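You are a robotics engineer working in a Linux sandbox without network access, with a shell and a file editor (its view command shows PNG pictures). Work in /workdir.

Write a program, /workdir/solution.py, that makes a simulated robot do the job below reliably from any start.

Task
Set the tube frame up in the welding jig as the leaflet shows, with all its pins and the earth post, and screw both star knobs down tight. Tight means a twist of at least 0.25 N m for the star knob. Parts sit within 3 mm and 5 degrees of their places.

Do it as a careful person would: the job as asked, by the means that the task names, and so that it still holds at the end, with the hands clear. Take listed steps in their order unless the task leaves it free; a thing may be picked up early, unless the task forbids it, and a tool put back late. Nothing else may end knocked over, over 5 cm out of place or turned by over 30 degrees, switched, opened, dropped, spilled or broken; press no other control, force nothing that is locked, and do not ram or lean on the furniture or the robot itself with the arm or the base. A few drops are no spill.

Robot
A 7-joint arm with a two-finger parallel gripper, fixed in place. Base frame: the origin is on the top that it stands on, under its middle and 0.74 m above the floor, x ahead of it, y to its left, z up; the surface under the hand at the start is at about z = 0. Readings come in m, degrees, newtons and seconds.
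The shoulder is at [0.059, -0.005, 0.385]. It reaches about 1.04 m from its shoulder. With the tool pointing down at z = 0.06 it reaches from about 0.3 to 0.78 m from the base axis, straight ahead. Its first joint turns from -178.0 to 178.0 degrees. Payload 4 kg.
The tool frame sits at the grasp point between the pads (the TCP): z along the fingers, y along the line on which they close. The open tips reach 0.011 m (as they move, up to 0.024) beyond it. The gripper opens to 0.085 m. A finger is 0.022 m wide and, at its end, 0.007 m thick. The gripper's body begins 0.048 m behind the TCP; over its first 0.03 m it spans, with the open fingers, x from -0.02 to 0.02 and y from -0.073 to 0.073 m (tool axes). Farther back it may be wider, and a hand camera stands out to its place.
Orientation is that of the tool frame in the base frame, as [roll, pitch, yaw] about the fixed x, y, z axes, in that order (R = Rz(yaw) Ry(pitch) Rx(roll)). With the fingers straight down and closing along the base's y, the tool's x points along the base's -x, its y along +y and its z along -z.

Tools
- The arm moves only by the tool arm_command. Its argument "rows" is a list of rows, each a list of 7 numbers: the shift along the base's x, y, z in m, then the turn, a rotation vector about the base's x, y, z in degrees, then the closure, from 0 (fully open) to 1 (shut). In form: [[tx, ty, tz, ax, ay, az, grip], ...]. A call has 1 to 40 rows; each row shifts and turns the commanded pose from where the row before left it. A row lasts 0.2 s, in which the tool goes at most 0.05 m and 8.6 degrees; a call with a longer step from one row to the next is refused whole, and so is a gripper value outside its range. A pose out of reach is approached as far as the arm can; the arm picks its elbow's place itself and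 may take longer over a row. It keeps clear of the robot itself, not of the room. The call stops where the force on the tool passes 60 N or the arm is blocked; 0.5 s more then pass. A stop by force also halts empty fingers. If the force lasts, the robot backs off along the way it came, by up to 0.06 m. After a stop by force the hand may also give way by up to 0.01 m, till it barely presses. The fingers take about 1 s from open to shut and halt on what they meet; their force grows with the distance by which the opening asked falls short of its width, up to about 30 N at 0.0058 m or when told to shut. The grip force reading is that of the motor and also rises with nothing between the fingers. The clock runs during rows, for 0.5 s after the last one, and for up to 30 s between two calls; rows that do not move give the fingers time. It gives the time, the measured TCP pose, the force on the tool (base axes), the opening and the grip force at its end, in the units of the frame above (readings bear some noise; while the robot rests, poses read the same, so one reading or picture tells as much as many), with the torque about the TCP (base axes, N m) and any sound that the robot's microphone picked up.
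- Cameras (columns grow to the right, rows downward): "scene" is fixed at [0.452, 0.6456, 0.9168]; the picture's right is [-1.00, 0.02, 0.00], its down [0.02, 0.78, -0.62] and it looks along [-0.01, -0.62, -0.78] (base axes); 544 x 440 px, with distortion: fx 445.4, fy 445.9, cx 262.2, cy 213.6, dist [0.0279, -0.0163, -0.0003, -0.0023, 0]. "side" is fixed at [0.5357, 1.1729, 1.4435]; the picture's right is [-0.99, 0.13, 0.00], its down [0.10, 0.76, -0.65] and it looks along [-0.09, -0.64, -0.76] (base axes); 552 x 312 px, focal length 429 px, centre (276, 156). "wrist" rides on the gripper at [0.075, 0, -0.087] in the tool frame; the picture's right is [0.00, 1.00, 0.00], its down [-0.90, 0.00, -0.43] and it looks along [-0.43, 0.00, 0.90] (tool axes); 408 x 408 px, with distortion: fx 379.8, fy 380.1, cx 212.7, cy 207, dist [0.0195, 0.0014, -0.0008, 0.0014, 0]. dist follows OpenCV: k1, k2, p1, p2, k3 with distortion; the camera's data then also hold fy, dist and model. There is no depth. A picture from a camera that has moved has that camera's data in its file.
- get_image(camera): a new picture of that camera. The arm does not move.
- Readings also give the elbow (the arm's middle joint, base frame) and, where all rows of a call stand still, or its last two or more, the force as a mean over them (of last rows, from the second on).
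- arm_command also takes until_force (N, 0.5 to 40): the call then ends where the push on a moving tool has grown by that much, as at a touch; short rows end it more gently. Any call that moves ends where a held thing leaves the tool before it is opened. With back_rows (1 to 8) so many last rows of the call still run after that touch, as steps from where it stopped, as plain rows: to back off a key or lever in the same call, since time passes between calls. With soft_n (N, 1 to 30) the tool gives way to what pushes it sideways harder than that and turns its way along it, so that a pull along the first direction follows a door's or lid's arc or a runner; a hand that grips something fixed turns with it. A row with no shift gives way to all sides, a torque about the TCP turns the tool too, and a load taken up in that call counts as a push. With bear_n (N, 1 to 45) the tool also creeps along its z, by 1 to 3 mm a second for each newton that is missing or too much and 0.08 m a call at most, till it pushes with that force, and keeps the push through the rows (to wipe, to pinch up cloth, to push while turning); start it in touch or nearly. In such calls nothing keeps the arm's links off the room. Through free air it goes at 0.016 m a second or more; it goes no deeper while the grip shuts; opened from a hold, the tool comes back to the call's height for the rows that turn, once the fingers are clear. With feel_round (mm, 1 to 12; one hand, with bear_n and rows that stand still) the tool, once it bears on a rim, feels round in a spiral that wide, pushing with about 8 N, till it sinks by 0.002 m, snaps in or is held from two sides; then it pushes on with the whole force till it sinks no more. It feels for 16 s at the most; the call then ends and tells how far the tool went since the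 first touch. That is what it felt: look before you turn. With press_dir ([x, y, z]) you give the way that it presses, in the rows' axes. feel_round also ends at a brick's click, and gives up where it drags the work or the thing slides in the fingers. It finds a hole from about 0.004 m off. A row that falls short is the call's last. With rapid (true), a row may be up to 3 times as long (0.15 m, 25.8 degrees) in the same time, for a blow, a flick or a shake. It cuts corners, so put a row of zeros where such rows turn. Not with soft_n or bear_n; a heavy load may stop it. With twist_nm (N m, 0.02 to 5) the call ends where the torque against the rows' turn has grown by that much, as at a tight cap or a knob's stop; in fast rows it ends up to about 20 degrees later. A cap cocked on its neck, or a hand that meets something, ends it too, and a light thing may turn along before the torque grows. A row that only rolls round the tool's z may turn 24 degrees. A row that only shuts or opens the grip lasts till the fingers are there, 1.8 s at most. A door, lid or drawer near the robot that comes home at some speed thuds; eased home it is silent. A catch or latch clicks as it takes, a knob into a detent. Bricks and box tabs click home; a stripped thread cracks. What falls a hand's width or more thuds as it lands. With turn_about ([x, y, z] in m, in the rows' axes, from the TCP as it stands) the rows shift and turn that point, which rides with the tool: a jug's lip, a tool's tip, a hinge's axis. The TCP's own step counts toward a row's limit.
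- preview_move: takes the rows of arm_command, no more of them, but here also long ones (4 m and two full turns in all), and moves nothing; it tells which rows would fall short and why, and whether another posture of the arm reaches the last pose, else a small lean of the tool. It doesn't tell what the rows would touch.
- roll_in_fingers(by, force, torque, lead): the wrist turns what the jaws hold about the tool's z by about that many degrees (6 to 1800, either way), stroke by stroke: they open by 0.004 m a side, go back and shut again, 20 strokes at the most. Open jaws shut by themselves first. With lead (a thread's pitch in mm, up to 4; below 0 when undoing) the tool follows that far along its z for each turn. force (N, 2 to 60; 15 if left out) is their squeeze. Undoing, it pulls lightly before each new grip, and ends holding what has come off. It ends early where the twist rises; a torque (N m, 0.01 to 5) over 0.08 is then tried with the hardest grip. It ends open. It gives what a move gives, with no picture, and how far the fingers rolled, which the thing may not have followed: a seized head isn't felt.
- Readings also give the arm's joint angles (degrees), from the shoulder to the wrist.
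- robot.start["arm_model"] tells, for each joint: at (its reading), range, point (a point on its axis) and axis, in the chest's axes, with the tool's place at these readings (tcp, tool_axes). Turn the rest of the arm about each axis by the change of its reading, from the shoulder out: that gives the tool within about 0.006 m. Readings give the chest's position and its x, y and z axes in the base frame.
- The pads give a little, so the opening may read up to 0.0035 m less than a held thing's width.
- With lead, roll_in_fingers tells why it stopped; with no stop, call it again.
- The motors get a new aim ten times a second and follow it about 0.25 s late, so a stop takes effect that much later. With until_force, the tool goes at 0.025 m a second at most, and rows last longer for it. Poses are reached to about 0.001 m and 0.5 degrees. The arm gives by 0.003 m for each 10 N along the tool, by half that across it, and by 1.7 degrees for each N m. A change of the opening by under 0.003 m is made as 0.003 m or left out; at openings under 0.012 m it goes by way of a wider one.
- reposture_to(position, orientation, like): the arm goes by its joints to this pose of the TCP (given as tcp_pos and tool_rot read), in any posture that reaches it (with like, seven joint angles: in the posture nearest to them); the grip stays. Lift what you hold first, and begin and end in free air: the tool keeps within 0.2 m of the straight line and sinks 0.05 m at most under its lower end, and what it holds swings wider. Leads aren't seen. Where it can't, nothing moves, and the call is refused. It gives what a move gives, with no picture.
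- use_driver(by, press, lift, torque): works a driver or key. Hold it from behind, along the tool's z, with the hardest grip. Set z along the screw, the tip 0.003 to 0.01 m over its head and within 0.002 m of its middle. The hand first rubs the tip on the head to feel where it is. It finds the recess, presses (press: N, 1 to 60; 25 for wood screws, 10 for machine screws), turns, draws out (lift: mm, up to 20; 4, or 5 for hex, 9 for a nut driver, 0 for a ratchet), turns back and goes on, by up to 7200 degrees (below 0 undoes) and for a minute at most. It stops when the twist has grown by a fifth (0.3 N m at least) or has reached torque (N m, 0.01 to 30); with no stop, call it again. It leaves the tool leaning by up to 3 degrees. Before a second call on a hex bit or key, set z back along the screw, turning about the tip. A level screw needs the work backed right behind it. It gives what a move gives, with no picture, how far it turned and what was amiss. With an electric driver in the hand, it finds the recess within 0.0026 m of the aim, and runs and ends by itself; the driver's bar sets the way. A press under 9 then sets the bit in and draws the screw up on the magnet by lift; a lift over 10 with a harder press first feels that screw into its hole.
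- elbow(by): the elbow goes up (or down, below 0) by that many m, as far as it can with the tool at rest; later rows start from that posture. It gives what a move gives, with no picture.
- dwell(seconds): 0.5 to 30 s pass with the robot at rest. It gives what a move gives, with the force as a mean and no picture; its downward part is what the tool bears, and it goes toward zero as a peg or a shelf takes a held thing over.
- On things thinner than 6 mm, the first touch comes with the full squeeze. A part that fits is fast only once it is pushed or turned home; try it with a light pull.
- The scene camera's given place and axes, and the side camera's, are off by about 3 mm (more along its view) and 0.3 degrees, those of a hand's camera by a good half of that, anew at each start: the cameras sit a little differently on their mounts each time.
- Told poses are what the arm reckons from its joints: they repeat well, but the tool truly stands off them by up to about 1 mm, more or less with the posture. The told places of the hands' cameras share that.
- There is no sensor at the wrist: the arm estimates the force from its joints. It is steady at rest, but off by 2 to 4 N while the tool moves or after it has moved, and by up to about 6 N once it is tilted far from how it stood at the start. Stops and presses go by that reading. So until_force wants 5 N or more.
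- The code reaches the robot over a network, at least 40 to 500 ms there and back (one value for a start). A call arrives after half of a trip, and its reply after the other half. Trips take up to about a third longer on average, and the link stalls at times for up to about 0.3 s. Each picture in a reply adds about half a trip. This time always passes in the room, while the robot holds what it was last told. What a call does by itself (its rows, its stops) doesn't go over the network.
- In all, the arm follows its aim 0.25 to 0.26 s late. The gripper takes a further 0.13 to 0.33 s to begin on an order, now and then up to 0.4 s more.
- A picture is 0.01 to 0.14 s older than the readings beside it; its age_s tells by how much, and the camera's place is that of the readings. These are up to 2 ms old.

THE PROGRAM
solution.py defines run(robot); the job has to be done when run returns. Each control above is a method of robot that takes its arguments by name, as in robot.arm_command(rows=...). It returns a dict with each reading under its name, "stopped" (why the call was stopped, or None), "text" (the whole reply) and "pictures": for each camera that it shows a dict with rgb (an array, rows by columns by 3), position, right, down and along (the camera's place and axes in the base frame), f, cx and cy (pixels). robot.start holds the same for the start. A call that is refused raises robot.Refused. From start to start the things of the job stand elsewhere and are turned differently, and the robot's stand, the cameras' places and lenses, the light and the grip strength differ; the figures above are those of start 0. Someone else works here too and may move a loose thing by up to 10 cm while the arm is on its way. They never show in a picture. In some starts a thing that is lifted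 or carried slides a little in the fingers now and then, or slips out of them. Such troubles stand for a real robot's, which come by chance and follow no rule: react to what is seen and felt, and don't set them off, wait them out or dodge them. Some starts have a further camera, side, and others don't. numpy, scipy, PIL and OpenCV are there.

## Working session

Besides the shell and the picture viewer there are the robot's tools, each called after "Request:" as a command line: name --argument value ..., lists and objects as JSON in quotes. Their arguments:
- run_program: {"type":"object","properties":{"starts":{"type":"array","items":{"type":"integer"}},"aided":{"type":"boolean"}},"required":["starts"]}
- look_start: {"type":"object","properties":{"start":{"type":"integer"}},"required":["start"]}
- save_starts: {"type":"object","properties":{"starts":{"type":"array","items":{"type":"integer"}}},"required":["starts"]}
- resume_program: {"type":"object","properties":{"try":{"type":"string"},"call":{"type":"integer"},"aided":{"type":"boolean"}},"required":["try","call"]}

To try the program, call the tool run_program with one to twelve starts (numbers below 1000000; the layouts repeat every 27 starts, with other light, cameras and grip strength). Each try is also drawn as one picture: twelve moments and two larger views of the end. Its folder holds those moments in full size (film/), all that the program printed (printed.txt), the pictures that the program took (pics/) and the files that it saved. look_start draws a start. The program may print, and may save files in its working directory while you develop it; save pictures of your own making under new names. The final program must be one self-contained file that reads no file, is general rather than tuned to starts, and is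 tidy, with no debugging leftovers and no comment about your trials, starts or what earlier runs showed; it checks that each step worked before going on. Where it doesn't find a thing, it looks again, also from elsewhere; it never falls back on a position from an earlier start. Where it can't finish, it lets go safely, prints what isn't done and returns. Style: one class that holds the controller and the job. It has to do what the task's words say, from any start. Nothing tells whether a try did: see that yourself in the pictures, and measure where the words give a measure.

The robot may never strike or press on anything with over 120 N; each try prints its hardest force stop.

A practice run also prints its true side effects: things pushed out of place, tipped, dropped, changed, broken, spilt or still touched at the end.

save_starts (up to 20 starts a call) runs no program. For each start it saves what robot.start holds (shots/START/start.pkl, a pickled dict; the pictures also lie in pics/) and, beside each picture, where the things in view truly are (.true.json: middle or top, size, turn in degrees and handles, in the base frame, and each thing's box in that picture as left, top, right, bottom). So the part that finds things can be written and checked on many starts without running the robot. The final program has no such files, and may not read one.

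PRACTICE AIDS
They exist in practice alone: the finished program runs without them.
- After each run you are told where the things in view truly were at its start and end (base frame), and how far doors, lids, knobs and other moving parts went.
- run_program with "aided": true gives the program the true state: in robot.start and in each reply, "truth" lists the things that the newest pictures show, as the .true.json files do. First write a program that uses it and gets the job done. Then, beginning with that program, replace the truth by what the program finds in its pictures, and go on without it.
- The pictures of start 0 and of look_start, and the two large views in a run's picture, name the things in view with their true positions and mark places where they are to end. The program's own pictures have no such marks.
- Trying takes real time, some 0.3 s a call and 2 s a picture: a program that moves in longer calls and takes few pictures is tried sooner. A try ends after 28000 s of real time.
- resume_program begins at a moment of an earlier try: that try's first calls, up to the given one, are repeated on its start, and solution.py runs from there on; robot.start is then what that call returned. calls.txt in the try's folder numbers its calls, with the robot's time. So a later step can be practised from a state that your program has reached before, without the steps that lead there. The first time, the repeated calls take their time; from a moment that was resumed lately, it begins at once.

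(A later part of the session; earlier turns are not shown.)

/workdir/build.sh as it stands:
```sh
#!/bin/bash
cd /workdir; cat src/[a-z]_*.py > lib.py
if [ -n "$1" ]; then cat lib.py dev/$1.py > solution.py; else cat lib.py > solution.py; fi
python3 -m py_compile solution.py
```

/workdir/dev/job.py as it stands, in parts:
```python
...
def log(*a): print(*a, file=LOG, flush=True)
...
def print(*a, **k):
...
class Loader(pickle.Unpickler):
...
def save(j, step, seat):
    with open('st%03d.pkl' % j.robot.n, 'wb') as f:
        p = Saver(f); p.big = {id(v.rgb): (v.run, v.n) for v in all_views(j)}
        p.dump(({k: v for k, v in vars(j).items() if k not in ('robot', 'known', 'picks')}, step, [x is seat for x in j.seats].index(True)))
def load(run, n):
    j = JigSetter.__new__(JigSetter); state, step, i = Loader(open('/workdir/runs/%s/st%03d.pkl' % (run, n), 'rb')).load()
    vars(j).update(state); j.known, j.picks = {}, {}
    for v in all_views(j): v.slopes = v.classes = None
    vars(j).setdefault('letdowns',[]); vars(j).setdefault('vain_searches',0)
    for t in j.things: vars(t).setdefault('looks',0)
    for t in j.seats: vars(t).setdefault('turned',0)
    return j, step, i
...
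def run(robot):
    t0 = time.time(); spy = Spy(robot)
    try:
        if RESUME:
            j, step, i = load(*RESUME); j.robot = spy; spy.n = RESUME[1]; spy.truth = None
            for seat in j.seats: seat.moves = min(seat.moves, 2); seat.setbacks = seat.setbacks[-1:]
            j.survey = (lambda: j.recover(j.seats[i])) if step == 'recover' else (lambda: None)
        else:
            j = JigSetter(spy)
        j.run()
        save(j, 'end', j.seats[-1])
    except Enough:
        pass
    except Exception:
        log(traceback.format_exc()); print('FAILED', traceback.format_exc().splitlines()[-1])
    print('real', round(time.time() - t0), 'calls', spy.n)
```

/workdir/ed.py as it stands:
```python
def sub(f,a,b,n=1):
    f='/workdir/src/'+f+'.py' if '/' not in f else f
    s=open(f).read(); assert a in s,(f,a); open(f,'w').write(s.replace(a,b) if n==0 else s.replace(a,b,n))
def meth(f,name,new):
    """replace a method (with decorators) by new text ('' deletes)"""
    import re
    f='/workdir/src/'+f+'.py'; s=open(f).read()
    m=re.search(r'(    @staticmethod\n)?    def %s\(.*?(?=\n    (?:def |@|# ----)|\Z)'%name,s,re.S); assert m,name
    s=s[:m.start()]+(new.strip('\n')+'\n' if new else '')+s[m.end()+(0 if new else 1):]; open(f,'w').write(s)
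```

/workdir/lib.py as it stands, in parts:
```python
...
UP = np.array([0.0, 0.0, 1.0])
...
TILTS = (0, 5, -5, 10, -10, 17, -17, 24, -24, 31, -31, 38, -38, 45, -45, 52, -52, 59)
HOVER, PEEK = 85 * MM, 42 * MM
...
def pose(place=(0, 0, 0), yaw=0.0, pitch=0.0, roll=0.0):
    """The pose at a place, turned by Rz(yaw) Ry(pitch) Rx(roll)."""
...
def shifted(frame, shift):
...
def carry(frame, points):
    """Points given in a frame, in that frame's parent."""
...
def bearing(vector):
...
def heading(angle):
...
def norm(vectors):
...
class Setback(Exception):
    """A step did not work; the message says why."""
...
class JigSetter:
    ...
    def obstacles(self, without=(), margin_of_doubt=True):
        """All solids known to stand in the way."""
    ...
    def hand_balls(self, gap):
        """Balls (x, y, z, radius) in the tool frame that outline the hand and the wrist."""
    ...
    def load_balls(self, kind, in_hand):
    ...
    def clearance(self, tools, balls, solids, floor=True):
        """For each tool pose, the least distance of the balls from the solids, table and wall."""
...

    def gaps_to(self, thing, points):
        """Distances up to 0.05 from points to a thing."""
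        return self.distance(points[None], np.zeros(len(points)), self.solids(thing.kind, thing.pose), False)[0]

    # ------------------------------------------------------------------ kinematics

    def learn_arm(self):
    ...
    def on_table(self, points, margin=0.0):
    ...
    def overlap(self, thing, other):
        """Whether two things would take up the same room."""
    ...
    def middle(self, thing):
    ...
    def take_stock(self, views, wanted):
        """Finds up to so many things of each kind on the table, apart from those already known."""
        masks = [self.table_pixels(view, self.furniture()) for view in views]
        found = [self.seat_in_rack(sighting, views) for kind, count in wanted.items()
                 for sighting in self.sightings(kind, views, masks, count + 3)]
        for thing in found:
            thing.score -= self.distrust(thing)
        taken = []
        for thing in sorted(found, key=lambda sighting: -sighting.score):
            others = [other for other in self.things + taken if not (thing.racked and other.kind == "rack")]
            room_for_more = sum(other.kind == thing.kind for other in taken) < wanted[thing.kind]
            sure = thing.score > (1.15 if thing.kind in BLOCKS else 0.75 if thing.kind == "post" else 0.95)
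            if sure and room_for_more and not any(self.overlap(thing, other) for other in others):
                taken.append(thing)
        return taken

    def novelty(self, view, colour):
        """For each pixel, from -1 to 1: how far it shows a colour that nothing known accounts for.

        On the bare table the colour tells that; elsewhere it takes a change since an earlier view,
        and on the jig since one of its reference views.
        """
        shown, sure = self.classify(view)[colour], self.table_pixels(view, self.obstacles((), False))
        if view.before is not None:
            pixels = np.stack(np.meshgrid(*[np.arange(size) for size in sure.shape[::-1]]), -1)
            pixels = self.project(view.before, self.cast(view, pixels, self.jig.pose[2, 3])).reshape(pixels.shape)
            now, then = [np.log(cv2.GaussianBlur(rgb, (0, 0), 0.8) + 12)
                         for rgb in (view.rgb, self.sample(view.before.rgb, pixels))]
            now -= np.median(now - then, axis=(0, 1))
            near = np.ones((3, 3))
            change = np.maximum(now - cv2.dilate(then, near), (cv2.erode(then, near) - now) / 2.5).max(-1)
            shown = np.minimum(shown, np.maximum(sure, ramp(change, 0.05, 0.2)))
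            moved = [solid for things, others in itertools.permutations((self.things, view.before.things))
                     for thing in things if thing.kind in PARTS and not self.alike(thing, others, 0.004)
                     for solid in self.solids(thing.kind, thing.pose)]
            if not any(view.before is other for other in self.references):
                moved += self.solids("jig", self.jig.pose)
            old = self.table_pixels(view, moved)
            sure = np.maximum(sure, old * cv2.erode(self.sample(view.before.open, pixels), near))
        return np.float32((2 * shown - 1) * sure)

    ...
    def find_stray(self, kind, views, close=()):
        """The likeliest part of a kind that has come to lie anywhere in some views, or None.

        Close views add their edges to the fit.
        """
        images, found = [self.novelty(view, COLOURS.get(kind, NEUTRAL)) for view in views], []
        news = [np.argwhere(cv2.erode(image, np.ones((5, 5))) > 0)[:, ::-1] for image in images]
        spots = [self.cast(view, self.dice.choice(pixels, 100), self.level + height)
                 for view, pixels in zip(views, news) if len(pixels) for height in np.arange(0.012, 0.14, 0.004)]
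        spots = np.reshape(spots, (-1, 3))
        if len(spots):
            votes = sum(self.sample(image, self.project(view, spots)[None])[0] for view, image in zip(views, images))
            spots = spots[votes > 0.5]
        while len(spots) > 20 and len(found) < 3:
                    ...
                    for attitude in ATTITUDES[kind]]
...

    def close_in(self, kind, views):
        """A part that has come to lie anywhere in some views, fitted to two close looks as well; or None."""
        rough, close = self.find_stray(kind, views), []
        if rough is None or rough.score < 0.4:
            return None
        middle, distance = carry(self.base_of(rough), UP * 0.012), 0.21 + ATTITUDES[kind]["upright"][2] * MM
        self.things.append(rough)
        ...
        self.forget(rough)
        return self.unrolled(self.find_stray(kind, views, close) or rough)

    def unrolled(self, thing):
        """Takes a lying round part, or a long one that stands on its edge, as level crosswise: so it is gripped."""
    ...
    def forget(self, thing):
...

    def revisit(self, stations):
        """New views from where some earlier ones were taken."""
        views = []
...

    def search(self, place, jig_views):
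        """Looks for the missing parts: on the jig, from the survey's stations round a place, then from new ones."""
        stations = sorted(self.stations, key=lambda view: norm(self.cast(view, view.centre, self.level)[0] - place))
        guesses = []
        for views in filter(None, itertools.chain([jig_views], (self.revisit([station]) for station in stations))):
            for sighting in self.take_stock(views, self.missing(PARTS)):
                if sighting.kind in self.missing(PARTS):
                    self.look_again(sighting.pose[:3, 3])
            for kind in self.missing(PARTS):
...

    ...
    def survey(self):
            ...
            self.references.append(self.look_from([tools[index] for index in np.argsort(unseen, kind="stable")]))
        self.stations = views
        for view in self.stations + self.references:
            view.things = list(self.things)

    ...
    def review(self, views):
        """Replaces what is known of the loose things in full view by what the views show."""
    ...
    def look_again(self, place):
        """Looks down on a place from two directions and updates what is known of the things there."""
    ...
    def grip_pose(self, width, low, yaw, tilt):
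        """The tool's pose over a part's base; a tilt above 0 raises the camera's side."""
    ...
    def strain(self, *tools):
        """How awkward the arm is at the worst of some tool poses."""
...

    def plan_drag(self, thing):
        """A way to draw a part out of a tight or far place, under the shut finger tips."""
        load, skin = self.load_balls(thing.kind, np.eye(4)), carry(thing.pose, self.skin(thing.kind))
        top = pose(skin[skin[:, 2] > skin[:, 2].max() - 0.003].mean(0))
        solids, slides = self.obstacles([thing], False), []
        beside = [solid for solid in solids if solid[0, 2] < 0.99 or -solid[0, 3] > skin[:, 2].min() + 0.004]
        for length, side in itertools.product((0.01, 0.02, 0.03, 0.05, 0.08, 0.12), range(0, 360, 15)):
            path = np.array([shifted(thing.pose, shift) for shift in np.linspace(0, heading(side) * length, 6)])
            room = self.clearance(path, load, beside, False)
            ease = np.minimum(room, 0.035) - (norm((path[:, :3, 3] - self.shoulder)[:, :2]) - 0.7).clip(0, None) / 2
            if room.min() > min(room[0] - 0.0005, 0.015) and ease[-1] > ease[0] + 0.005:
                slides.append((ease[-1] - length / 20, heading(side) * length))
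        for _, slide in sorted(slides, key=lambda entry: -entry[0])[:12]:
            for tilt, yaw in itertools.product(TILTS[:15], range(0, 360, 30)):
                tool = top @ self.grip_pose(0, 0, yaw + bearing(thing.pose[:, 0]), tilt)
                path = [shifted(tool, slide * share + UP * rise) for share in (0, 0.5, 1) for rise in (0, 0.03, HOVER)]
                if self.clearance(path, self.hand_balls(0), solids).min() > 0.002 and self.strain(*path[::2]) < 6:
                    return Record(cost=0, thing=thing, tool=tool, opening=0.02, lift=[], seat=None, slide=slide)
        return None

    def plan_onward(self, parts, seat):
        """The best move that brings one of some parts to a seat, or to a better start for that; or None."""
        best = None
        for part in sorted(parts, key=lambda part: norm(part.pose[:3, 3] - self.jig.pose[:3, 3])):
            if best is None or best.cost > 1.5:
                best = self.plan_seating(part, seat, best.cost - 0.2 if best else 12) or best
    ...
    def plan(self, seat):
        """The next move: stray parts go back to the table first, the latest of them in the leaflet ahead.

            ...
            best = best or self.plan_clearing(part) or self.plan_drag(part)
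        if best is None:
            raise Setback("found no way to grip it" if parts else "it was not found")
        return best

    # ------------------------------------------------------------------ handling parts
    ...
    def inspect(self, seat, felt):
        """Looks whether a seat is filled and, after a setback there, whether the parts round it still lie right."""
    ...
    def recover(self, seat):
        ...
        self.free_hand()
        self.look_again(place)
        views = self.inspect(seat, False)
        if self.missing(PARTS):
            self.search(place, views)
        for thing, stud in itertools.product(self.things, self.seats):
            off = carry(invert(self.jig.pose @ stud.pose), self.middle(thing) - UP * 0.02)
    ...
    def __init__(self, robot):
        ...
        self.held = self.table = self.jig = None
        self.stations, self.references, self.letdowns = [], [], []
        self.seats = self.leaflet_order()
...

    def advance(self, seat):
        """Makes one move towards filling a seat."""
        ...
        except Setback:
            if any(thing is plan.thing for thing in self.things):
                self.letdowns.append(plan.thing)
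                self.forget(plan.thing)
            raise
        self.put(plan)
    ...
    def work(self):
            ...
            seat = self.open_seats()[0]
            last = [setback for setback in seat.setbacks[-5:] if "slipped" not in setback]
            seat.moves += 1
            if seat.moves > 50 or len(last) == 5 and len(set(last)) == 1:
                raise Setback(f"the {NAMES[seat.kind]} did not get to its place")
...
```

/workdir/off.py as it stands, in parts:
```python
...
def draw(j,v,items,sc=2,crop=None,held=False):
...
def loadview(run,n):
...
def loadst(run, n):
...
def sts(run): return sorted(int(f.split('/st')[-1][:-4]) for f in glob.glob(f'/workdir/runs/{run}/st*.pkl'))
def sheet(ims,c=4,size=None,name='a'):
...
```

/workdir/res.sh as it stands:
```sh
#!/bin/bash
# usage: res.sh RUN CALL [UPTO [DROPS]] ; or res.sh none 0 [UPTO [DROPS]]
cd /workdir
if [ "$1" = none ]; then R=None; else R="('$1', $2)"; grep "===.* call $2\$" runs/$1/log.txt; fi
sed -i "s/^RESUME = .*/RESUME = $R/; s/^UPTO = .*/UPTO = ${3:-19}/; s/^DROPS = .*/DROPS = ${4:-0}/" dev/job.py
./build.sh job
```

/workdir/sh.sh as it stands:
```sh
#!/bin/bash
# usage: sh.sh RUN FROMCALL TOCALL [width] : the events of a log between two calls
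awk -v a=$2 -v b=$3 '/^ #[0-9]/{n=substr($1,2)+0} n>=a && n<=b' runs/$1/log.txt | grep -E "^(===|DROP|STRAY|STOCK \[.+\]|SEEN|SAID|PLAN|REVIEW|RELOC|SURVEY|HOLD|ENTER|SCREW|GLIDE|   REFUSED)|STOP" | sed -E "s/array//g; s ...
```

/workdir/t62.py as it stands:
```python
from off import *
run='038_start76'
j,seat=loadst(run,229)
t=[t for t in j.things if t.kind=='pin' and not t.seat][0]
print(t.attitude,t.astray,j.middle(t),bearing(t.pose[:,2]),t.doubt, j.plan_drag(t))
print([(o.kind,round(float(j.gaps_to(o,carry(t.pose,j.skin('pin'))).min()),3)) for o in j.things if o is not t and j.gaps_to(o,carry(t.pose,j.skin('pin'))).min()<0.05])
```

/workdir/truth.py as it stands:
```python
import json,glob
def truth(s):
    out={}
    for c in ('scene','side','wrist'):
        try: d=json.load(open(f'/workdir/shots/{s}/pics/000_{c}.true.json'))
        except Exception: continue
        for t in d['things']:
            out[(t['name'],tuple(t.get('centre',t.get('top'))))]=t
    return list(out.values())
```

```bash
cd /workdir && python3 - <<'E'
from ed import *
meth('b_body','gaps_to','''
    def gaps_to(self, thing, points):
        """Distances from points to a thing."""
        solids = np.array(self.solids(thing.kind, thing.pose))
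        return (solids[..., :3] @ points.T + solids[..., 3:]).max(1).min(0)
''')
sub('f_find','spots = spots[votes > 0.5]','spots = spots[(votes > 0.5) & self.on_table(spots)]')
sub('f_find','''            if sure and room_for_more and not any(self.overlap(thing, other) for other in others):
''','''            borne = self.on_table(self.middle(thing))
            if sure and borne and room_for_more and not any(self.overlap(thing, other) for other in others):
''')
sub('f_find','''        """A part that has come to lie anywhere in some views, fitted to two close looks as well; or None."""
''','''        """A part that has come to lie anywhere in some views, fitted to two close looks as well; or None.

        One that cannot be looked at closely counts for less.
        """
''')
sub('f_find','''        return self.unrolled(self.find_stray(kind, views, close) or rough)
''','''        rough.score -= 0.3
        return self.unrolled(close and self.find_stray(kind, views, close) or rough)
''')
meth('g_plan','plan_drag','''
    def plan_drag(self, thing):
        """A way to draw a part out of a tight, low or far place, under the shut finger tips."""
        load, skin = self.load_balls(thing.kind, np.eye(4)), carry(thing.pose, self.skin(thing.kind))
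        top = pose(skin[skin[:, 2] > skin[:, 2].max() - 0.003].mean(0))
        solids, slides = self.obstacles([thing], False), []
        beside = [solid for solid in solids if solid[0, 2] < 0.99 or -solid[0, 3] > skin[:, 2].min() + 0.004]
        for length, side in itertools.product((0.01, 0.02, 0.03, 0.05, 0.08, 0.12), range(0, 360, 15)):
            path = np.array([shifted(thing.pose, shift) for shift in np.linspace(0, heading(side) * length, 6)])
            room = self.clearance(path, load, beside, False)
            headroom = self.clearance([shifted(frame, UP * 0.07) for frame in path], load, beside, False)
            far = (norm((path[:, :3, 3] - self.shoulder)[:, :2]) - 0.7).clip(0, None)
            ease = np.minimum(room, 0.035) + np.minimum(headroom, 0.035) - far / 2
            if room.min() > min(room[0] - 0.0005, 0.015) and ease[-1] > ease[0] + 0.005:
                slides.append((ease[-1] - length / 20, heading(side) * length))
        for _, slide in sorted(slides, key=lambda entry: -entry[0])[:12]:
            for tilt, yaw in itertools.product(TILTS, range(0, 360, 30)):
                tool = top @ self.grip_pose(0, 0, yaw + bearing(thing.pose[:, 0]), tilt)
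                path = [tool @ pose((0, 0, -back)) for back in (HOVER, 0.05, 0.025)]
                path += [shifted(tool, slide * share) for share in (0, 0.25, 0.5, 1)]
                path += [shifted(tool, slide + UP * rise) for rise in (0.03, HOVER)]
                if self.clearance(path, self.hand_balls(0), solids).min() > 0.002 and self.strain(*path[::2]) < 6:
                    return Record(cost=0, thing=thing, tool=tool, opening=0.02, lift=[], seat=None, slide=slide)
        return None
''')
sub('g_plan','''        if best is None:
            raise Setback("found no way''','''        if best is None:
            for part in [part for part in parts if part.astray]:
                self.let_down(part)
            raise Setback("found no way''')
sub('f_find','''    def revisit(self, stations):''','''    def let_down(self, thing):
        """Gives up a part that could not be picked up where it was thought to be, so that it is sought anew."""
        if any(other is thing for other in self.things):
            self.letdowns.append(thing)
            self.forget(thing)

    def revisit(self, stations):''')
sub('z_job','''            if any(thing is plan.thing for thing in self.things):
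                self.letdowns.append(plan.thing)
                self.forget(plan.thing)
''','''            self.let_down(plan.thing)
''')
sub('h_handle','''        self.look_again(place)
        views = self.inspect(seat, False)
''','''        self.look_again(place)
        if self.repeats(seat) == 2:
            self.review(self.revisit(self.stations))
        views = self.inspect(seat, False)
''')
sub('z_job','''            last = [setback for setback in seat.setbacks[-5:] if "slipped" not in setback]
''','')
sub('z_job','len(last) == 5 and len(set(last)) == 1','self.repeats(seat) > 5')
sub('z_job','''    def advance(self, seat):''','''    @staticmethod
    def repeats(seat):
        """How many times running the same setback has come at a seat; slips come by chance and do not count."""
        latest = next(itertools.groupby(reversed(seat.setbacks)), ("", []))
        return len(list(latest[1])) if "slipped" not in latest[0] else 0

    def advance(self, seat):''')
E
./build.sh && cat >> t62.py <<'E'
p=j.plan_drag(t)
if p: print(p.slide, p.tool[:3,2], p.tool[:3,3])
class S: pass
for s in ([],['a'],['a','b','b'],['b','it has slipped','it has slipped'],['b','b','a']):
    S.setbacks=s; print(j.repeats(S),end=' ')
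E
time OMP_NUM_THREADS=1 python3 t62.py
```

```text
lying False [0.1164 0.1921 0.0121] -104.50314558269346 0.0015 None
[('jig', 0.017), ('pin', 0.049)]
0 1 2 0 1 
real	0m13.594s
user	0m13.492s
sys	0m0.071s
```

```bash
cd /workdir && cat > t63.py <<'E'
from off import *
j,seat=loadst('038_start76',229); self=j
thing=[t for t in j.things if t.kind=='pin' and not t.seat][0]
skin=carry(thing.pose,self.skin(thing.kind)); top=pose(skin[skin[:,2]>skin[:,2].max()-0.003].mean(0)); solids=self.obstacles([thing],False)
print(top[:3,3])
R=[]
for tilt,yaw in itertools.product(TILTS+(-59,66,-66),range(0,360,10)):
    tool=top@self.grip_pose(0,0,yaw,tilt)
    path=[tool@pose((0,0,-b)) for b in (HOVER,0.05,0.025,0)]
    R.append((self.clearance(path,self.hand_balls(0),solids).min(),tilt,yaw,path))
R.sort(key=lambda r:-r[0])
for r in R[:14]: print(round(r[0]*1000,1),r[1],r[2],round(self.strain(r[3][0],r[3][-1]),1),r[3][0][:3,2].round(2))
E
OMP_NUM_THREADS=1 python3 t63.py
```

```text
[0.1141 0.1833 0.0227]
2.4 66 280 3.6 [ 0.16 -0.9  -0.41]
1.8 52 170 2.7 [-0.78  0.14 -0.62]
1.7 66 290 3.5 [ 0.31 -0.86 -0.41]
0.5 45 180 2.7 [-0.71  0.   -0.71]
0.3 52 160 2.6 [-0.74  0.27 -0.62]
-0.0 52 200 2.9 [-0.74 -0.27 -0.62]
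-1.1 52 220 3.1 [-0.6  -0.51 -0.62]
-1.4 59 280 3.6 [ 0.15 -0.84 -0.52]
-1.4 -59 100 0.1 [ 0.15 -0.84 -0.52]
-1.4 52 240 3.4 [-0.39 -0.68 -0.62]
-1.4 45 170 2.6 [-0.7   0.12 -0.71]
-1.4 45 190 2.7 [-0.7  -0.12 -0.71]
-1.6 52 210 3.0 [-0.68 -0.39 -0.62]
-2.8 38 180 2.4 [-0.62  0.   -0.79]
```

```bash
cd /workdir; grep "=== RECOVER" runs/038_start75/log.txt | tail -5; bash res.sh 038_start74 423 10 0
```

```text
=== RECOVER seat 8 long [ 0. 75.] call 613
=== RECOVER seat 9 long [  0. -75.] call 726
=== RECOVER seat 9 long [  0. -75.] call 763
=== RECOVER seat 9 long [  0. -75.] call 800
=== RECOVER seat 9 long [  0. -75.] call 837
=== RECOVER seat 9 long [  0. -75.] call 423
```

Request:
resume_program --try "038_start74" --call 423 --aided true

```text
start 74: the program ran to its end; ended at 1009 s after 0 calls; force stops 0; side effects: none; picture: runs/039_start74/film.png
truly, at the start (base frame, m): short mitred tube middle [0.365, -0.187, 0.013], turned 2.0 degrees; long mitred tube middle [0.376, -0.032, 0.013], turned 8.0 degrees; cross tube middle [0.578, -0.16, 0.013], turned -134.0 degrees; clamp bar middle [0.368, 0.44, 0.006], turned 7.0 degrees; short mitred tube middle [0.213, -0.317, 0.013], turned -59.0 degrees; long mitred tube middle [0.36, -0.118, 0.013], turned 1.0 degrees; cross tube middle [0.523, -0.291, 0.013], turned 109.0 degrees; clamp bar middle [0.443, 0.727, 0.006], turned 178.0 degrees; stop pin middle [0.137, 0.692, 0.02], turned 62.0 degrees; stop pin middle [0.553, 0.517, 0.02], turned -175.0 degrees; stop pin middle [0.111, 0.632, 0.02], turned 124.0 degrees; stop pin middle [0.504, 0.496, 0.02], turned 65.0 degrees; stop pin middle [0.566, 0.599, 0.02], turned 100.0 degrees; stop pin middle [0.21, 0.734, 0.02],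 turned 103.0 degrees; stop pin middle [0.542, 0.45, 0.02], turned -178.0 degrees; stop pin middle [0.071, 0.421, 0.02], turned -44.0 degrees
truly, at the end (base frame, m): short mitred tube middle [0.359, -0.224, 0.013], turned -8.0 degrees; long mitred tube middle [0.413, -0.184, 0.025], turned -1.0 degrees; cross tube middle [0.579, -0.161, 0.013], turned -132.0 degrees; clamp bar middle [0.368, 0.44, 0.006], turned 7.0 degrees; short mitred tube middle [0.213, -0.317, 0.013], turned -59.0 degrees; long mitred tube middle [0.396, 0.199, 0.053], turned 90.0 degrees; cross tube middle [0.523, -0.291, 0.013], turned 109.0 degrees; clamp bar middle [0.443, 0.727, 0.006], turned 178.0 degrees; stop pin middle [0.32, 0.1, 0.042], turned 2.0 degrees; stop pin middle [0.32, 0.351, 0.042], turned 102.0 degrees; stop pin middle [0.42, 0.3, 0.042], turned 79.0 degrees; stop pin middle [0.42, 0.1, 0.042], turned 34.0 degrees; stop pin middle [0.32, 0.3, 0.042], turned 147.0 degrees; stop pin middle [0.32, 0.05, 0.042], turned 104.0 degrees; stop pin middle [0.22, 0.3, 0.042], turned -118.0 degrees; stop pin middle [0.22, 0.1, 0.042], turned -29.0 degrees
FAILED AttributeError: Can't get local object 'run.<locals>.<lambda>'
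real 0 calls 423
```

```bash
cd /workdir && sed -i "s/if k not in ('robot', 'known', 'picks')/if k not in ('robot', 'known', 'picks', 'survey')/" dev/job.py && bash res.sh 038_start74 423 10 0
```

```text
=== RECOVER seat 9 long [  0. -75.] call 423
```

Request:
resume_program --try "038_start74" --call 423 --aided true

```text
start 74: the program ran to its end; ended at 2014 s after 210 calls; force stops 0; side effects: none; picture: runs/040_start74/film.png
truly, at the start (base frame, m): short mitred tube middle [0.365, -0.187, 0.013], turned 2.0 degrees; long mitred tube middle [0.376, -0.032, 0.013], turned 8.0 degrees; cross tube middle [0.578, -0.16, 0.013], turned -134.0 degrees; clamp bar middle [0.368, 0.44, 0.006], turned 7.0 degrees; short mitred tube middle [0.213, -0.317, 0.013], turned -59.0 degrees; long mitred tube middle [0.36, -0.118, 0.013], turned 1.0 degrees; cross tube middle [0.523, -0.291, 0.013], turned 109.0 degrees; clamp bar middle [0.443, 0.727, 0.006], turned 178.0 degrees; stop pin middle [0.137, 0.692, 0.02], turned 62.0 degrees; stop pin middle [0.553, 0.517, 0.02], turned -175.0 degrees; stop pin middle [0.111, 0.632, 0.02], turned 124.0 degrees; stop pin middle [0.504, 0.496, 0.02], turned 65.0 degrees; stop pin middle [0.566, 0.599, 0.02], turned 100.0 degrees; stop pin middle [0.21, 0.734, 0.02], turned 103.0 degrees; stop pin middle [0.542, 0.45, 0.02], turned -178.0 degrees; stop pin middle [0.071, 0.421, 0.02], turned -44.0 degrees
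truly, at the end (base frame, m): short mitred tube middle [0.321, -0.158, 0.013], turned -5.0 degrees; long mitred tube middle [0.245, 0.203, 0.053], turned -90.0 degrees; cross tube middle [0.641, -0.13, 0.013], turned 167.0 degrees; clamp bar middle [0.368, 0.44, 0.006], turned 7.0 degrees; short mitred tube middle [0.213, -0.317, 0.013], turned -59.0 degrees; long mitred tube middle [0.396, 0.199, 0.053], turned 90.0 degrees; cross tube middle [0.523, -0.291, 0.013], turned 109.0 degrees; clamp bar middle [0.443, 0.727, 0.006], turned 178.0 degrees; stop pin middle [0.32, 0.1, 0.042], turned 2.0 degrees; stop pin middle [0.32, 0.351, 0.042], turned 102.0 degrees; stop pin middle [0.42, 0.3, 0.042], turned 79.0 degrees; stop pin middle [0.42, 0.1, 0.042], turned 34.0 degrees; stop pin middle [0.32, 0.3, 0.042], turned 147.0 degrees; stop pin middle [0.32, 0.05, 0.042], turned 104.0 degrees; stop pin middle [0.22, 0.3, 0.042], turned -124.0 degrees; stop pin middle [0.22, 0.1, 0.042], turned -33.0 degrees
CUT at seat 10
real 1693 calls 633
```

```bash
cd /workdir; R=$(ls -d runs/04*_start74 | tail -1 | cut -d/ -f2); bash sh.sh $R 0 2000 150 | grep -v "^HOLD\|^REVIEW\|^RELOC\|^STOCK\|None$\|STOP" | head -40
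```

```text
=== RECOVER seat 9 long [ 0. -75.] call 423
SEEN False unfelt long [ 0. -75.] [5.74 5.98 0.24] 0.14 
STRAY 11.3s [432, 435] long upright jig[ -9. 236. 7.] roll -5 pitch -1 s0.57 | true off [160. 11. -6.] tilt 0
STRAY 28.6s [432, 435] [437, 439] long upright jig[ 86. 241. 11.] roll 1 pitch -1 s0.28 | true off [166. -85. -2.] tilt 0
STRAY 14.4s [441] long upright jig[382. 89. 13.] roll 21 pitch -8 s0.59 | true off [-3. 3. 28.] tilt 8
STRAY 35.9s [441] [443, 445] long upright jig[392. 82. 0.] roll -0 pitch -2 s0.56 | true off [-10. -8. 15.] tilt 8
STRAY 10.7s [447] long upright jig[101. 418. -30.] roll 35 pitch 0 s0.74 | true off [342. -99. -43.] tilt 0
STRAY 11.4s [451] long upright jig[ 45. 183. 21.] roll -18 pitch 3 s0.39 | true off [107. -44. 8.] tilt 0
STRAY 11.0s [453] long upright jig[420. -11. -18.] roll 10 pitch -2 s0.82 | true off [-103. -36. -3.] tilt 8
STRAY 25.4s [453] [455, 457] long upright jig[418. -12. -27.] roll 3 pitch -0 s0.61 | true off [-104. -34. -12.] tilt 8
STRAY 14.6s [465] long upright jig[432. 88. -28.] roll 2 pitch 1 s0.65 | true off [ -5. -48. -13.] tilt 8
STRAY 35.1s [465] [467, 469] long upright jig[432. 88. -28.] roll 1 pitch -0 s0.62 | true off [ -5. -48. -13.] tilt 8
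STRAY 10.8s [471] long upright jig[434. 88. -11.] roll 7 pitch 7 s0.73 | true off [ -4. -50. 4.] tilt 8
STRAY 30.1s [471] [473, 475] long upright jig[416. 90. -25.] roll 15 pitch 1 s0.47 | true off [ -3. -31. -10.] tilt 8
STRAY 9.1s [477] long upright jig[ -5. 426. 3.] roll -7 pitch -0 s0.58 | true off [350. 7. -10.] tilt 0
STRAY 10.6s [477] [479, 481] long lying jig[ -5. 427. 1.] roll 7 pitch -3 s0.40 | true off [351. 6. -12.] tilt 0
STRAY 8.2s [491] long upright jig[-619. -69. 16.] roll 11 pitch -5 s0.29 | true off [-145. 620. 3.] tilt 0
=== ADVANCE seat 9 long [ 0. -75.] call 529
PLAN 106.6s (short, upright, ([ 365.05, -187.51, 0.02]), spot, cost 2.9, tilt, 0, 0, open 33, hand, ([-42. , 0. , 31.34]), 1)
=== ADVANCE seat 9 long [ 0. -75.] call 533
PLAN 135.6s (short, inverted, ([ 364.46, -195.07, 12.52]), spot, cost 2.5, tilt, -10, -10, open 43, hand, ([-16.47, 12.5 , 34.77]), 1)
SAID long mitred tube: it is no longer where it was
=== RECOVER seat 9 long [ 0. -75.] call 536
STRAY 14.8s [546, 549] short upright jig[-36. 235. 11.] roll 1 pitch -2 s0.59 | true off [196. 460. 38.] tilt 0
STRAY 29.9s [546, 549] [551, 553] short upright jig[-38. 229. -6.] roll 37 pitch -5 s0.31 | true off [190. 462. 21.] tilt 0
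STRAY 12.8s [555] short upright jig[388. 99. -25.] roll -1 pitch 0 s0.85 | true off [60. 36. 2.] tilt 0
STRAY 28.7s [555] [557, 559] short inverted jig[386. 121. -13.] roll -13 pitch -6 s0.71 | true off [83. 38. 14.] tilt 0
=== ADVANCE seat 9 long [ 0. -75.] call 559
PLAN 0.2s (short, inverted, ([ 442.29, -173.76, 24.46]), spot, cost 0.5, tilt, 6, 0, open 43, hand, ([-20. , -12.5 , 29.84]), 1)
=== ADVANCE seat 9 long [ 0. -75.] call 585
PLAN 126.8s (cross, upright, ([ 579.17, -161.5 , 0.02]), spot, cost 0.3, tilt, 0, 0, open 43, hand, ([-28. , 0. , 31.34]), 1)
=== ADVANCE seat 9 long [ 0. -75.] call 599
PLAN 133.6s (drag, long, ([-0.04, 0.07, 0. ]))
=== ADVANCE seat 9 long [ 0. -75.] call 612
PLAN 0.5s (long, upright, ([401.77, -89.34, 0.02]), seat, cost 0.6, tilt, 0, 0, open 43, hand, ([ 0. , -0. , 31.34]), 1)
ENTER True
SEEN True felt long [ 0. -75.] [ 2.52 0.07 -0.17] 0.64 
=== ADVANCE seat 10 short [125. 0.] call 633
SAID CUT
SAID real 1693 calls 633
```

```bash
cd /workdir && sed -i "s/seat.setbacks = seat.setbacks\[-1:\]/seat.setbacks = seat.setbacks[-2:]/" dev/job.py && bash res.sh 038_start75 763 12 0
```

```text
=== RECOVER seat 9 long [  0. -75.] call 763
```

Request:
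resume_program --try "038_start75" --call 763 --aided true

```text
start 75: the program ran to its end; ended at 3896 s after 367 calls; force stops 0; side effects: none; picture: runs/041_start75/film.png
truly, at the start (base frame, m): short mitred tube middle [0.121, -0.377, 0.013], turned -44.0 degrees; long mitred tube middle [0.187, -0.232, 0.013], turned -47.0 degrees; cross tube middle [0.266, -0.597, 0.013], turned -12.0 degrees; clamp bar middle [0.574, 0.041, 0.006], turned -42.0 degrees; short mitred tube middle [0.025, -0.413, 0.013], turned -66.0 degrees; long mitred tube middle [0.097, -0.248, 0.013], turned -49.0 degrees; cross tube middle [0.141, -0.567, 0.013], turned 37.0 degrees; clamp bar middle [0.632, 0.058, 0.006], turned -46.0 degrees; stop pin middle [0.4, 0.19, 0.02], turned 39.0 degrees; stop pin middle [0.535, 0.153, 0.02], turned -58.0 degrees; stop pin middle [0.762, 0.226, 0.02], turned -47.0 degrees; stop pin middle [0.776, -0.043, 0.02], turned 126.0 degrees; stop pin middle [0.586, 0.376, 0.02], turned -174.0 degrees; stop pin middle [0.639, 0.359, 0.02], turned 34.0 degrees; stop pin middle [0.82, 0.232, 0.02], turned 10.0 degrees; stop pin middle [0.346, 0.101, 0.02], turned -32.0 degrees
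truly, at the end (base frame, m): short mitred tube middle [0.274, -0.169, 0.053], turned -50.0 degrees; long mitred tube middle [0.191, -0.331, 0.013], turned -69.0 degrees; cross tube middle [0.266, -0.597, 0.013], turned -12.0 degrees; clamp bar middle [0.574, 0.041, 0.006], turned -42.0 degrees; short mitred tube middle [0.545, 0.37, 0.013], turned -143.0 degrees; long mitred tube middle [0.421, -0.14, 0.053], turned 45.0 degrees; cross tube middle [0.141, -0.567, 0.013], turned 37.0 degrees; clamp bar middle [0.632, 0.058, 0.006], turned -46.0 degrees; stop pin middle [0.367, 0.057, 0.042], turned 34.0 degrees; stop pin middle [0.368, -0.227, 0.042], turned -101.0 degrees; stop pin middle [0.297, -0.155, 0.042], turned -80.0 degrees; stop pin middle [0.509, -0.085, 0.042], turned 102.0 degrees; stop pin middle [0.261, -0.191, 0.042], turned 124.0 degrees; stop pin middle [0.438, -0.014, 0.042], turned 12.0 degrees; stop pin middle [0.474, 0.021, 0.042], turned -20.0 degrees; stop pin middle [0.226, -0.085, 0.042], turned -11.0 degrees
Giving up: parts are lost: short mitred tube.
real 1756 calls 1130
```

```bash
cd /workdir; R=$(ls -d runs/04*_start75 | tail -1 | cut -d/ -f2); bash sh.sh $R 0 2000 140 | grep -v "^HOLD\|^RELOC\|^STOCK\|None$\|STOP" | head -40
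```

```text
=== RECOVER seat 9 long [ 0. -75.] call 763
REVIEW 0.9s missing {}
REVIEW 31.8s missing {short: 1}
SEEN False unfelt short [125. 0.] [ 5.87 -6.33 0.13] 0.45 
SEEN False unfelt short [-125. 0.] [ 0.96 -2.33 0.58] 0.14 
STRAY 16.6s [816] short upright jig[ 14. 104. 35.] roll 0 pitch -0 s0.41 | true off [157. 1. 22.] tilt 0
STRAY 39.5s [816] [818, 820] short upright jig[ 15. 104. 39.] roll -4 pitch -1 s0.37 | true off [157. 0. 26.] tilt 0
REVIEW 33.3s missing {short: 1}
=== ADVANCE seat 9 long [ 0. -75.] call 862
PLAN 0.3s (short, upright, ([ 430.11, -168.17, 66.77]), spot, cost 0.3, tilt, -1, 0, open 43, hand, ([-28. , 0. , 31.34]), 1)
SAID long mitred tube: the fingers did not get hold of it
=== RECOVER seat 9 long [ 0. -75.] call 868
REVIEW 7.1s missing {short: 1}
SEEN False unfelt short [125. 0.] [ 5.83 -6.47 0.22] 0.41 
SEEN False unfelt short [-125. 0.] [ 1.86 -2.47 0.91] 0.14 
STRAY 22.7s [889] short upright jig[-25. 112. 12.] roll 0 pitch -1 s0.39 | true off [190. 22. -1.] tilt 0
REVIEW 40.3s missing {short: 1}
=== ADVANCE seat 9 long [ 0. -75.] call 935
PLAN 0.5s (long, upright, ([253.51, 240.34, 0. ]), seat, cost 0.5, tilt, 0, 0, open 43, hand, ([ 0. , -0. , 31.34]), 1)
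ENTER False
ENTER False
SAID long mitred tube: it does not go into its place
=== RECOVER seat 9 long [ 0. -75.] call 955
REVIEW 6.8s missing {short: 1}
SEEN False unfelt short [125. 0.] [ 6.73 -5.94 0.64] 0.46 
SEEN False unfelt short [-125. 0.] [ 0.65 -2.61 0.67] 0.14 
STRAY 23.6s [983] short inverted jig[ 43. 103. 27.] roll 0 pitch -1 s0.42 | true off [136. -19. 14.] tilt 0
STRAY 42.0s [983] [985, 987] short inverted jig[ 2. 101. 16.] roll -2 pitch 1 s0.38 | true off [164. 11. 3.] tilt 0
STRAY 14.9s [998] short inverted jig[-201. 219. 66.] roll -0 pitch -0 s0.53 | true off [390. 71. 53.] tilt 0
STRAY 39.5s [998] [1000, 1002] short inverted jig[-118. 129. 35.] roll -1 pitch 1 s0.27 | true off [269. 77. 22.] tilt 0
REVIEW 43.1s missing {short: 1}
=== ADVANCE seat 9 long [ 0. -75.] call 1033
PLAN 2.6s (knob, upright, ([570.6 , -89.44, 0. ]), spot, cost 0.0, tilt, 0, 0, open 55, hand, ([ 0. , -0. , 34.21]), 1)
=== ADVANCE seat 9 long [ 0. -75.] call 1047
PLAN 1.9s (drag, short, ([ 0.04, -0.07, 0. ]))
REVIEW 5.3s missing {short: 1}
=== RECOVER seat 9 long [ 0. -75.] call 1060
REVIEW 5.0s missing {short: 1}
SEEN False unfelt short [125. 0.] [ 5.84 -6.29 0.23] 0.46 
SEEN False unfelt short [-125. 0.] [ 1.24 -2.47 0.63] 0.24 
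```

```bash
cd /workdir && python3 - <<'E'
from ed import *
sub('f_find','''            if not any(view.before is other for other in self.references):''','''            if not any(view.before is other for other in self.references + self.bare_jig):''')
sub('f_find','''        self.stations = views
''','''        self.stations, self.bare_jig = views, list(self.references)
''')
sub('f_find','''        """Looks for the missing parts: on the jig, from the survey's stations round a place, then from new ones."""
''','''        """Looks for the missing parts: on the jig, from the survey's stations round a place, then from new ones.

        After a search in vain, the jig is compared with how it looked at first.
        """
        if self.vain_searches % 2:
            jig_views = self.revisit(self.bare_jig)
''')
sub('z_job','self.stations, self.references, self.letdowns = [], [], []','self.stations, self.references, self.bare_jig, self.letdowns = [], [], [], []')
E
sed -i "s/def all_views(j): return .*/def all_views(j): return j.stations + j.references + getattr(j, 'bare_jig', [])/" dev/job.py
./build.sh; cat > t64.py <<'E'
from off import *
import re
j0,_=loadst('038_start75',sts('038_start75')[0])
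run='041_start75'
j,seat=loadst(run,935); j.bare_jig=j0.references
L=open(f'/workdir/runs/{run}/log.txt').read()
ns=[int(x) for x in re.findall(r'#(\d+) image',L.split('call 868')[1].split('SEEN')[0])][-2:]
V=[loadview(run,n) for n in ns]
for v,b in zip(V,j.bare_jig): v.before=b
t=j.find_stray('short',V)
print(ns,t.attitude,round(t.score,2),j.middle(t),bearing(t.pose[:,0]))
ims=[]
for v in V: ims+=[draw(j,v,[(t.kind,t.pose)],1),cv2.cvtColor(((j.novelty(v,0)+1)*127).astype(np.uint8),cv2.COLOR_GRAY2BGR)]
sheet(ims,4,300)
E
OMP_NUM_THREADS=1 python3 t64.py
```

```text
[879, 881] upright 0.98 [ 0.2739 -0.1689  0.0528] 130.51396873272523
```

View /workdir/v/a.png

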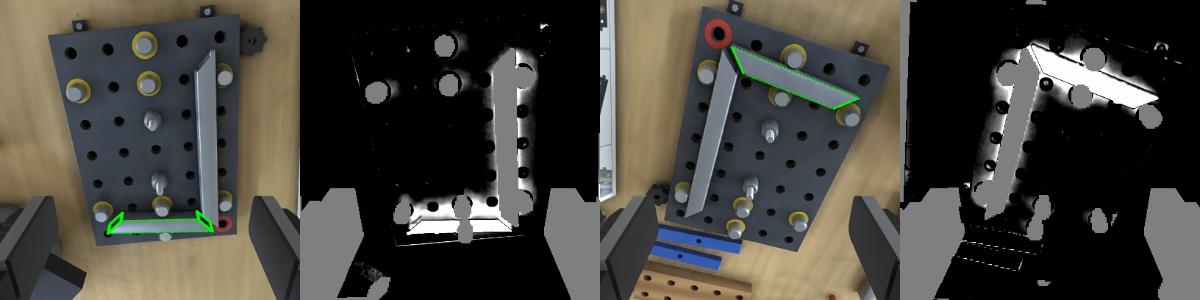

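```bash
cd /workdir && python3 - <<'E'
from ed import *
sub('f_find','''        """Looks for the missing parts: on the jig, from the survey's stations round a place, then from new ones.

        After a search in vain, the jig is compared with how it looked at first.
        """
        if self.vain_searches % 2:
            jig_views = self.revisit(self.bare_jig)
''','''        """Looks for the missing parts: on the jig, from the survey's stations round a place, then from new ones.

        Before the new ones, the jig is compared with how it looked when it was bare.
        """
''')
sub('f_find','''        guesses = []
        for views in filter(None, itertools.chain([jig_views], (self.revisit([station]) for station in stations))):
''','''        earlier, guesses = [[station] for station in stations] + [self.bare_jig], []
        for views in filter(None, itertools.chain([jig_views], map(self.revisit, earlier))):
''')
sub('/workdir/dev/job.py',"""    vars(j).update(state); j.known, j.picks = {}, {}
""","""    vars(j).update(state); j.known, j.picks = {}, {}
    if not hasattr(j, 'bare_jig'):
        first = min(int(f[-7:-4]) for f in glob.glob('/workdir/runs/%s/st???.pkl' % run))
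        j.bare_jig = Loader(open('/workdir/runs/%s/st%03d.pkl' % (run, first), 'rb')).load()[0]['references']
""")
E
bash res.sh 038_start75 763 12 0
```

```text
=== RECOVER seat 9 long [  0. -75.] call 763
```

Request:
resume_program --try "038_start75" --call 763 --aided true

```text
start 75: the program ran to its end; ended at 2993 s after 163 calls; force stops 0; side effects: none; picture: runs/042_start75/film.png
truly, at the start (base frame, m): short mitred tube middle [0.121, -0.377, 0.013], turned -44.0 degrees; long mitred tube middle [0.187, -0.232, 0.013], turned -47.0 degrees; cross tube middle [0.266, -0.597, 0.013], turned -12.0 degrees; clamp bar middle [0.574, 0.041, 0.006], turned -42.0 degrees; short mitred tube middle [0.025, -0.413, 0.013], turned -66.0 degrees; long mitred tube middle [0.097, -0.248, 0.013], turned -49.0 degrees; cross tube middle [0.141, -0.567, 0.013], turned 37.0 degrees; clamp bar middle [0.632, 0.058, 0.006], turned -46.0 degrees; stop pin middle [0.4, 0.19, 0.02], turned 39.0 degrees; stop pin middle [0.535, 0.153, 0.02], turned -58.0 degrees; stop pin middle [0.762, 0.226, 0.02], turned -47.0 degrees; stop pin middle [0.776, -0.043, 0.02], turned 126.0 degrees; stop pin middle [0.586, 0.376, 0.02], turned -174.0 degrees; stop pin middle [0.639, 0.359, 0.02], turned 34.0 degrees; stop pin middle [0.82, 0.232, 0.02], turned 10.0 degrees; stop pin middle [0.346, 0.101, 0.02], turned -32.0 degrees
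truly, at the end (base frame, m): short mitred tube middle [0.279, -0.174, 0.053], turned -45.0 degrees; long mitred tube middle [0.314, -0.031, 0.053], turned -135.0 degrees; cross tube middle [0.266, -0.597, 0.013], turned -12.0 degrees; clamp bar middle [0.574, 0.041, 0.006], turned -42.0 degrees; short mitred tube middle [0.457, 0.003, 0.053], turned -45.0 degrees; long mitred tube middle [0.421, -0.14, 0.053], turned 45.0 degrees; cross tube middle [0.141, -0.567, 0.013], turned 37.0 degrees; clamp bar middle [0.632, 0.058, 0.006], turned -46.0 degrees; stop pin middle [0.367, 0.057, 0.042], turned 34.0 degrees; stop pin middle [0.368, -0.227, 0.042], turned -101.0 degrees; stop pin middle [0.297, -0.155, 0.042], turned -80.0 degrees; stop pin middle [0.509, -0.085, 0.042], turned 102.0 degrees; stop pin middle [0.261, -0.191, 0.042], turned 124.0 degrees; stop pin middle [0.438, -0.014, 0.042], turned 12.0 degrees; stop pin middle [0.474, 0.021, 0.042], turned -20.0 degrees; stop pin middle [0.226, -0.085, 0.042], turned -12.0 degrees
CUT at seat 12
real 695 calls 926
```

```bash
cd /workdir; R=$(ls -d runs/04*_start75 | tail -1 | cut -d/ -f2); bash sh.sh $R 0 2000 130 | grep -v "^HOLD\|^RELOC\|^STOCK\|None$\|STOP\|^REVIEW" | head -32
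```

```text
=== RECOVER seat 9 long [ 0. -75.] call 763
SEEN False unfelt short [125. 0.] [ 5.77 -6.35 -0.05] 0.49 
SEEN False unfelt short [-125. 0.] [ 0.78 -2.39 0.52] 0.15 
STRAY 18.9s [816] short lying jig[ -2. 103. 34.] roll -1 pitch 2 s0.45 | true off [168. 13. 21.] tilt 0
STRAY 39.3s [816] [818, 820] short inverted jig[ 2. 101. 14.] roll -0 pitch -0 s0.42 | true off [164. 11. 1.] tilt 0
STRAY 28.7s [841, 843] short upright jig[125. -6. 12.] roll 0 pitch -0 s1.00 | true off [ 1. -0. -1.] tilt 0
STRAY 43.6s [841, 843] [845, 847] short upright jig[125. -6. 12.] roll -0 pitch -0 s1.04 | true off [ 1. -0. -1.] tilt 0
=== ADVANCE seat 9 long [ 0. -75.] call 847
PLAN 0.3s (short, upright, ([ 274.79, -169.02, 39.71]), spot, cost 0.5, tilt, 0, 0, open 43, hand, ([-42. , 0. , 31.34]), 1)
=== ADVANCE seat 9 long [ 0. -75.] call 866
PLAN 0.4s (long, upright, ([253.38, 240.07, 0. ]), seat, cost 0.5, tilt, 0, 0, open 43, hand, ([ 0. , -0. , 31.34]), 1)
ENTER True
SEEN True felt long [ 0. -75.] [ 0.62 1.5 -0.08] 0.69 
=== ADVANCE seat 10 short [125. 0.] call 886
PLAN 0.1s (short, upright, ([ 148.52, -290.02, 0. ]), seat, cost 0.5, tilt, 0, 0, open 43, hand, ([-42. , 0. , 31.34]), 1)
ENTER True
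SEEN True felt short [125. 0.] [-1.33 -0.14 -0.35] 0.75 
=== ADVANCE seat 11 short [-125. 0.] call 905
PLAN 0.3s (short, upright, ([545.03, 370.07, 0. ]), seat, cost 0.9, tilt, 0, 0, open 43, hand, ([-42. , 0. , 31.34]), 1)
ENTER True
SEEN True felt short [-125. 0.] [0.87 0.53 0.15] 0.74 
=== ADVANCE seat 12 cross [75. 0.] call 926
SAID CUT
SAID real 695 calls 926
```

```bash
cd /workdir && ./build.sh final && awk 'length>120' solution.py | wc -l && grep -c "" solution.py && grep -nE "pickle|truth|open\(|import os|Spy|log\(\*" solution.py; tail -4 solution.py; python3 - <<'E'
import ast,re
s=open('/workdir/solution.py').read(); t=ast.parse(s)
names=[n.name for n in ast.walk(t) if isinstance(n,ast.FunctionDef)]+re.findall(r'\b[A-Z_]{3,}\b',s)
print('unused:',{n for n in names if len(re.findall(r'\b%s\b'%n,s))<2 and n!='__init__'})
E
cp -r src src_1215; cp solution.py final_1215.py
```

```text
0
2218


def run(robot):
    JigSetter(robot).run()
unused: {'TCP', 'MORPH_OPEN', 'INTER_LINEAR', 'MORPH_ELLIPSE'}
```

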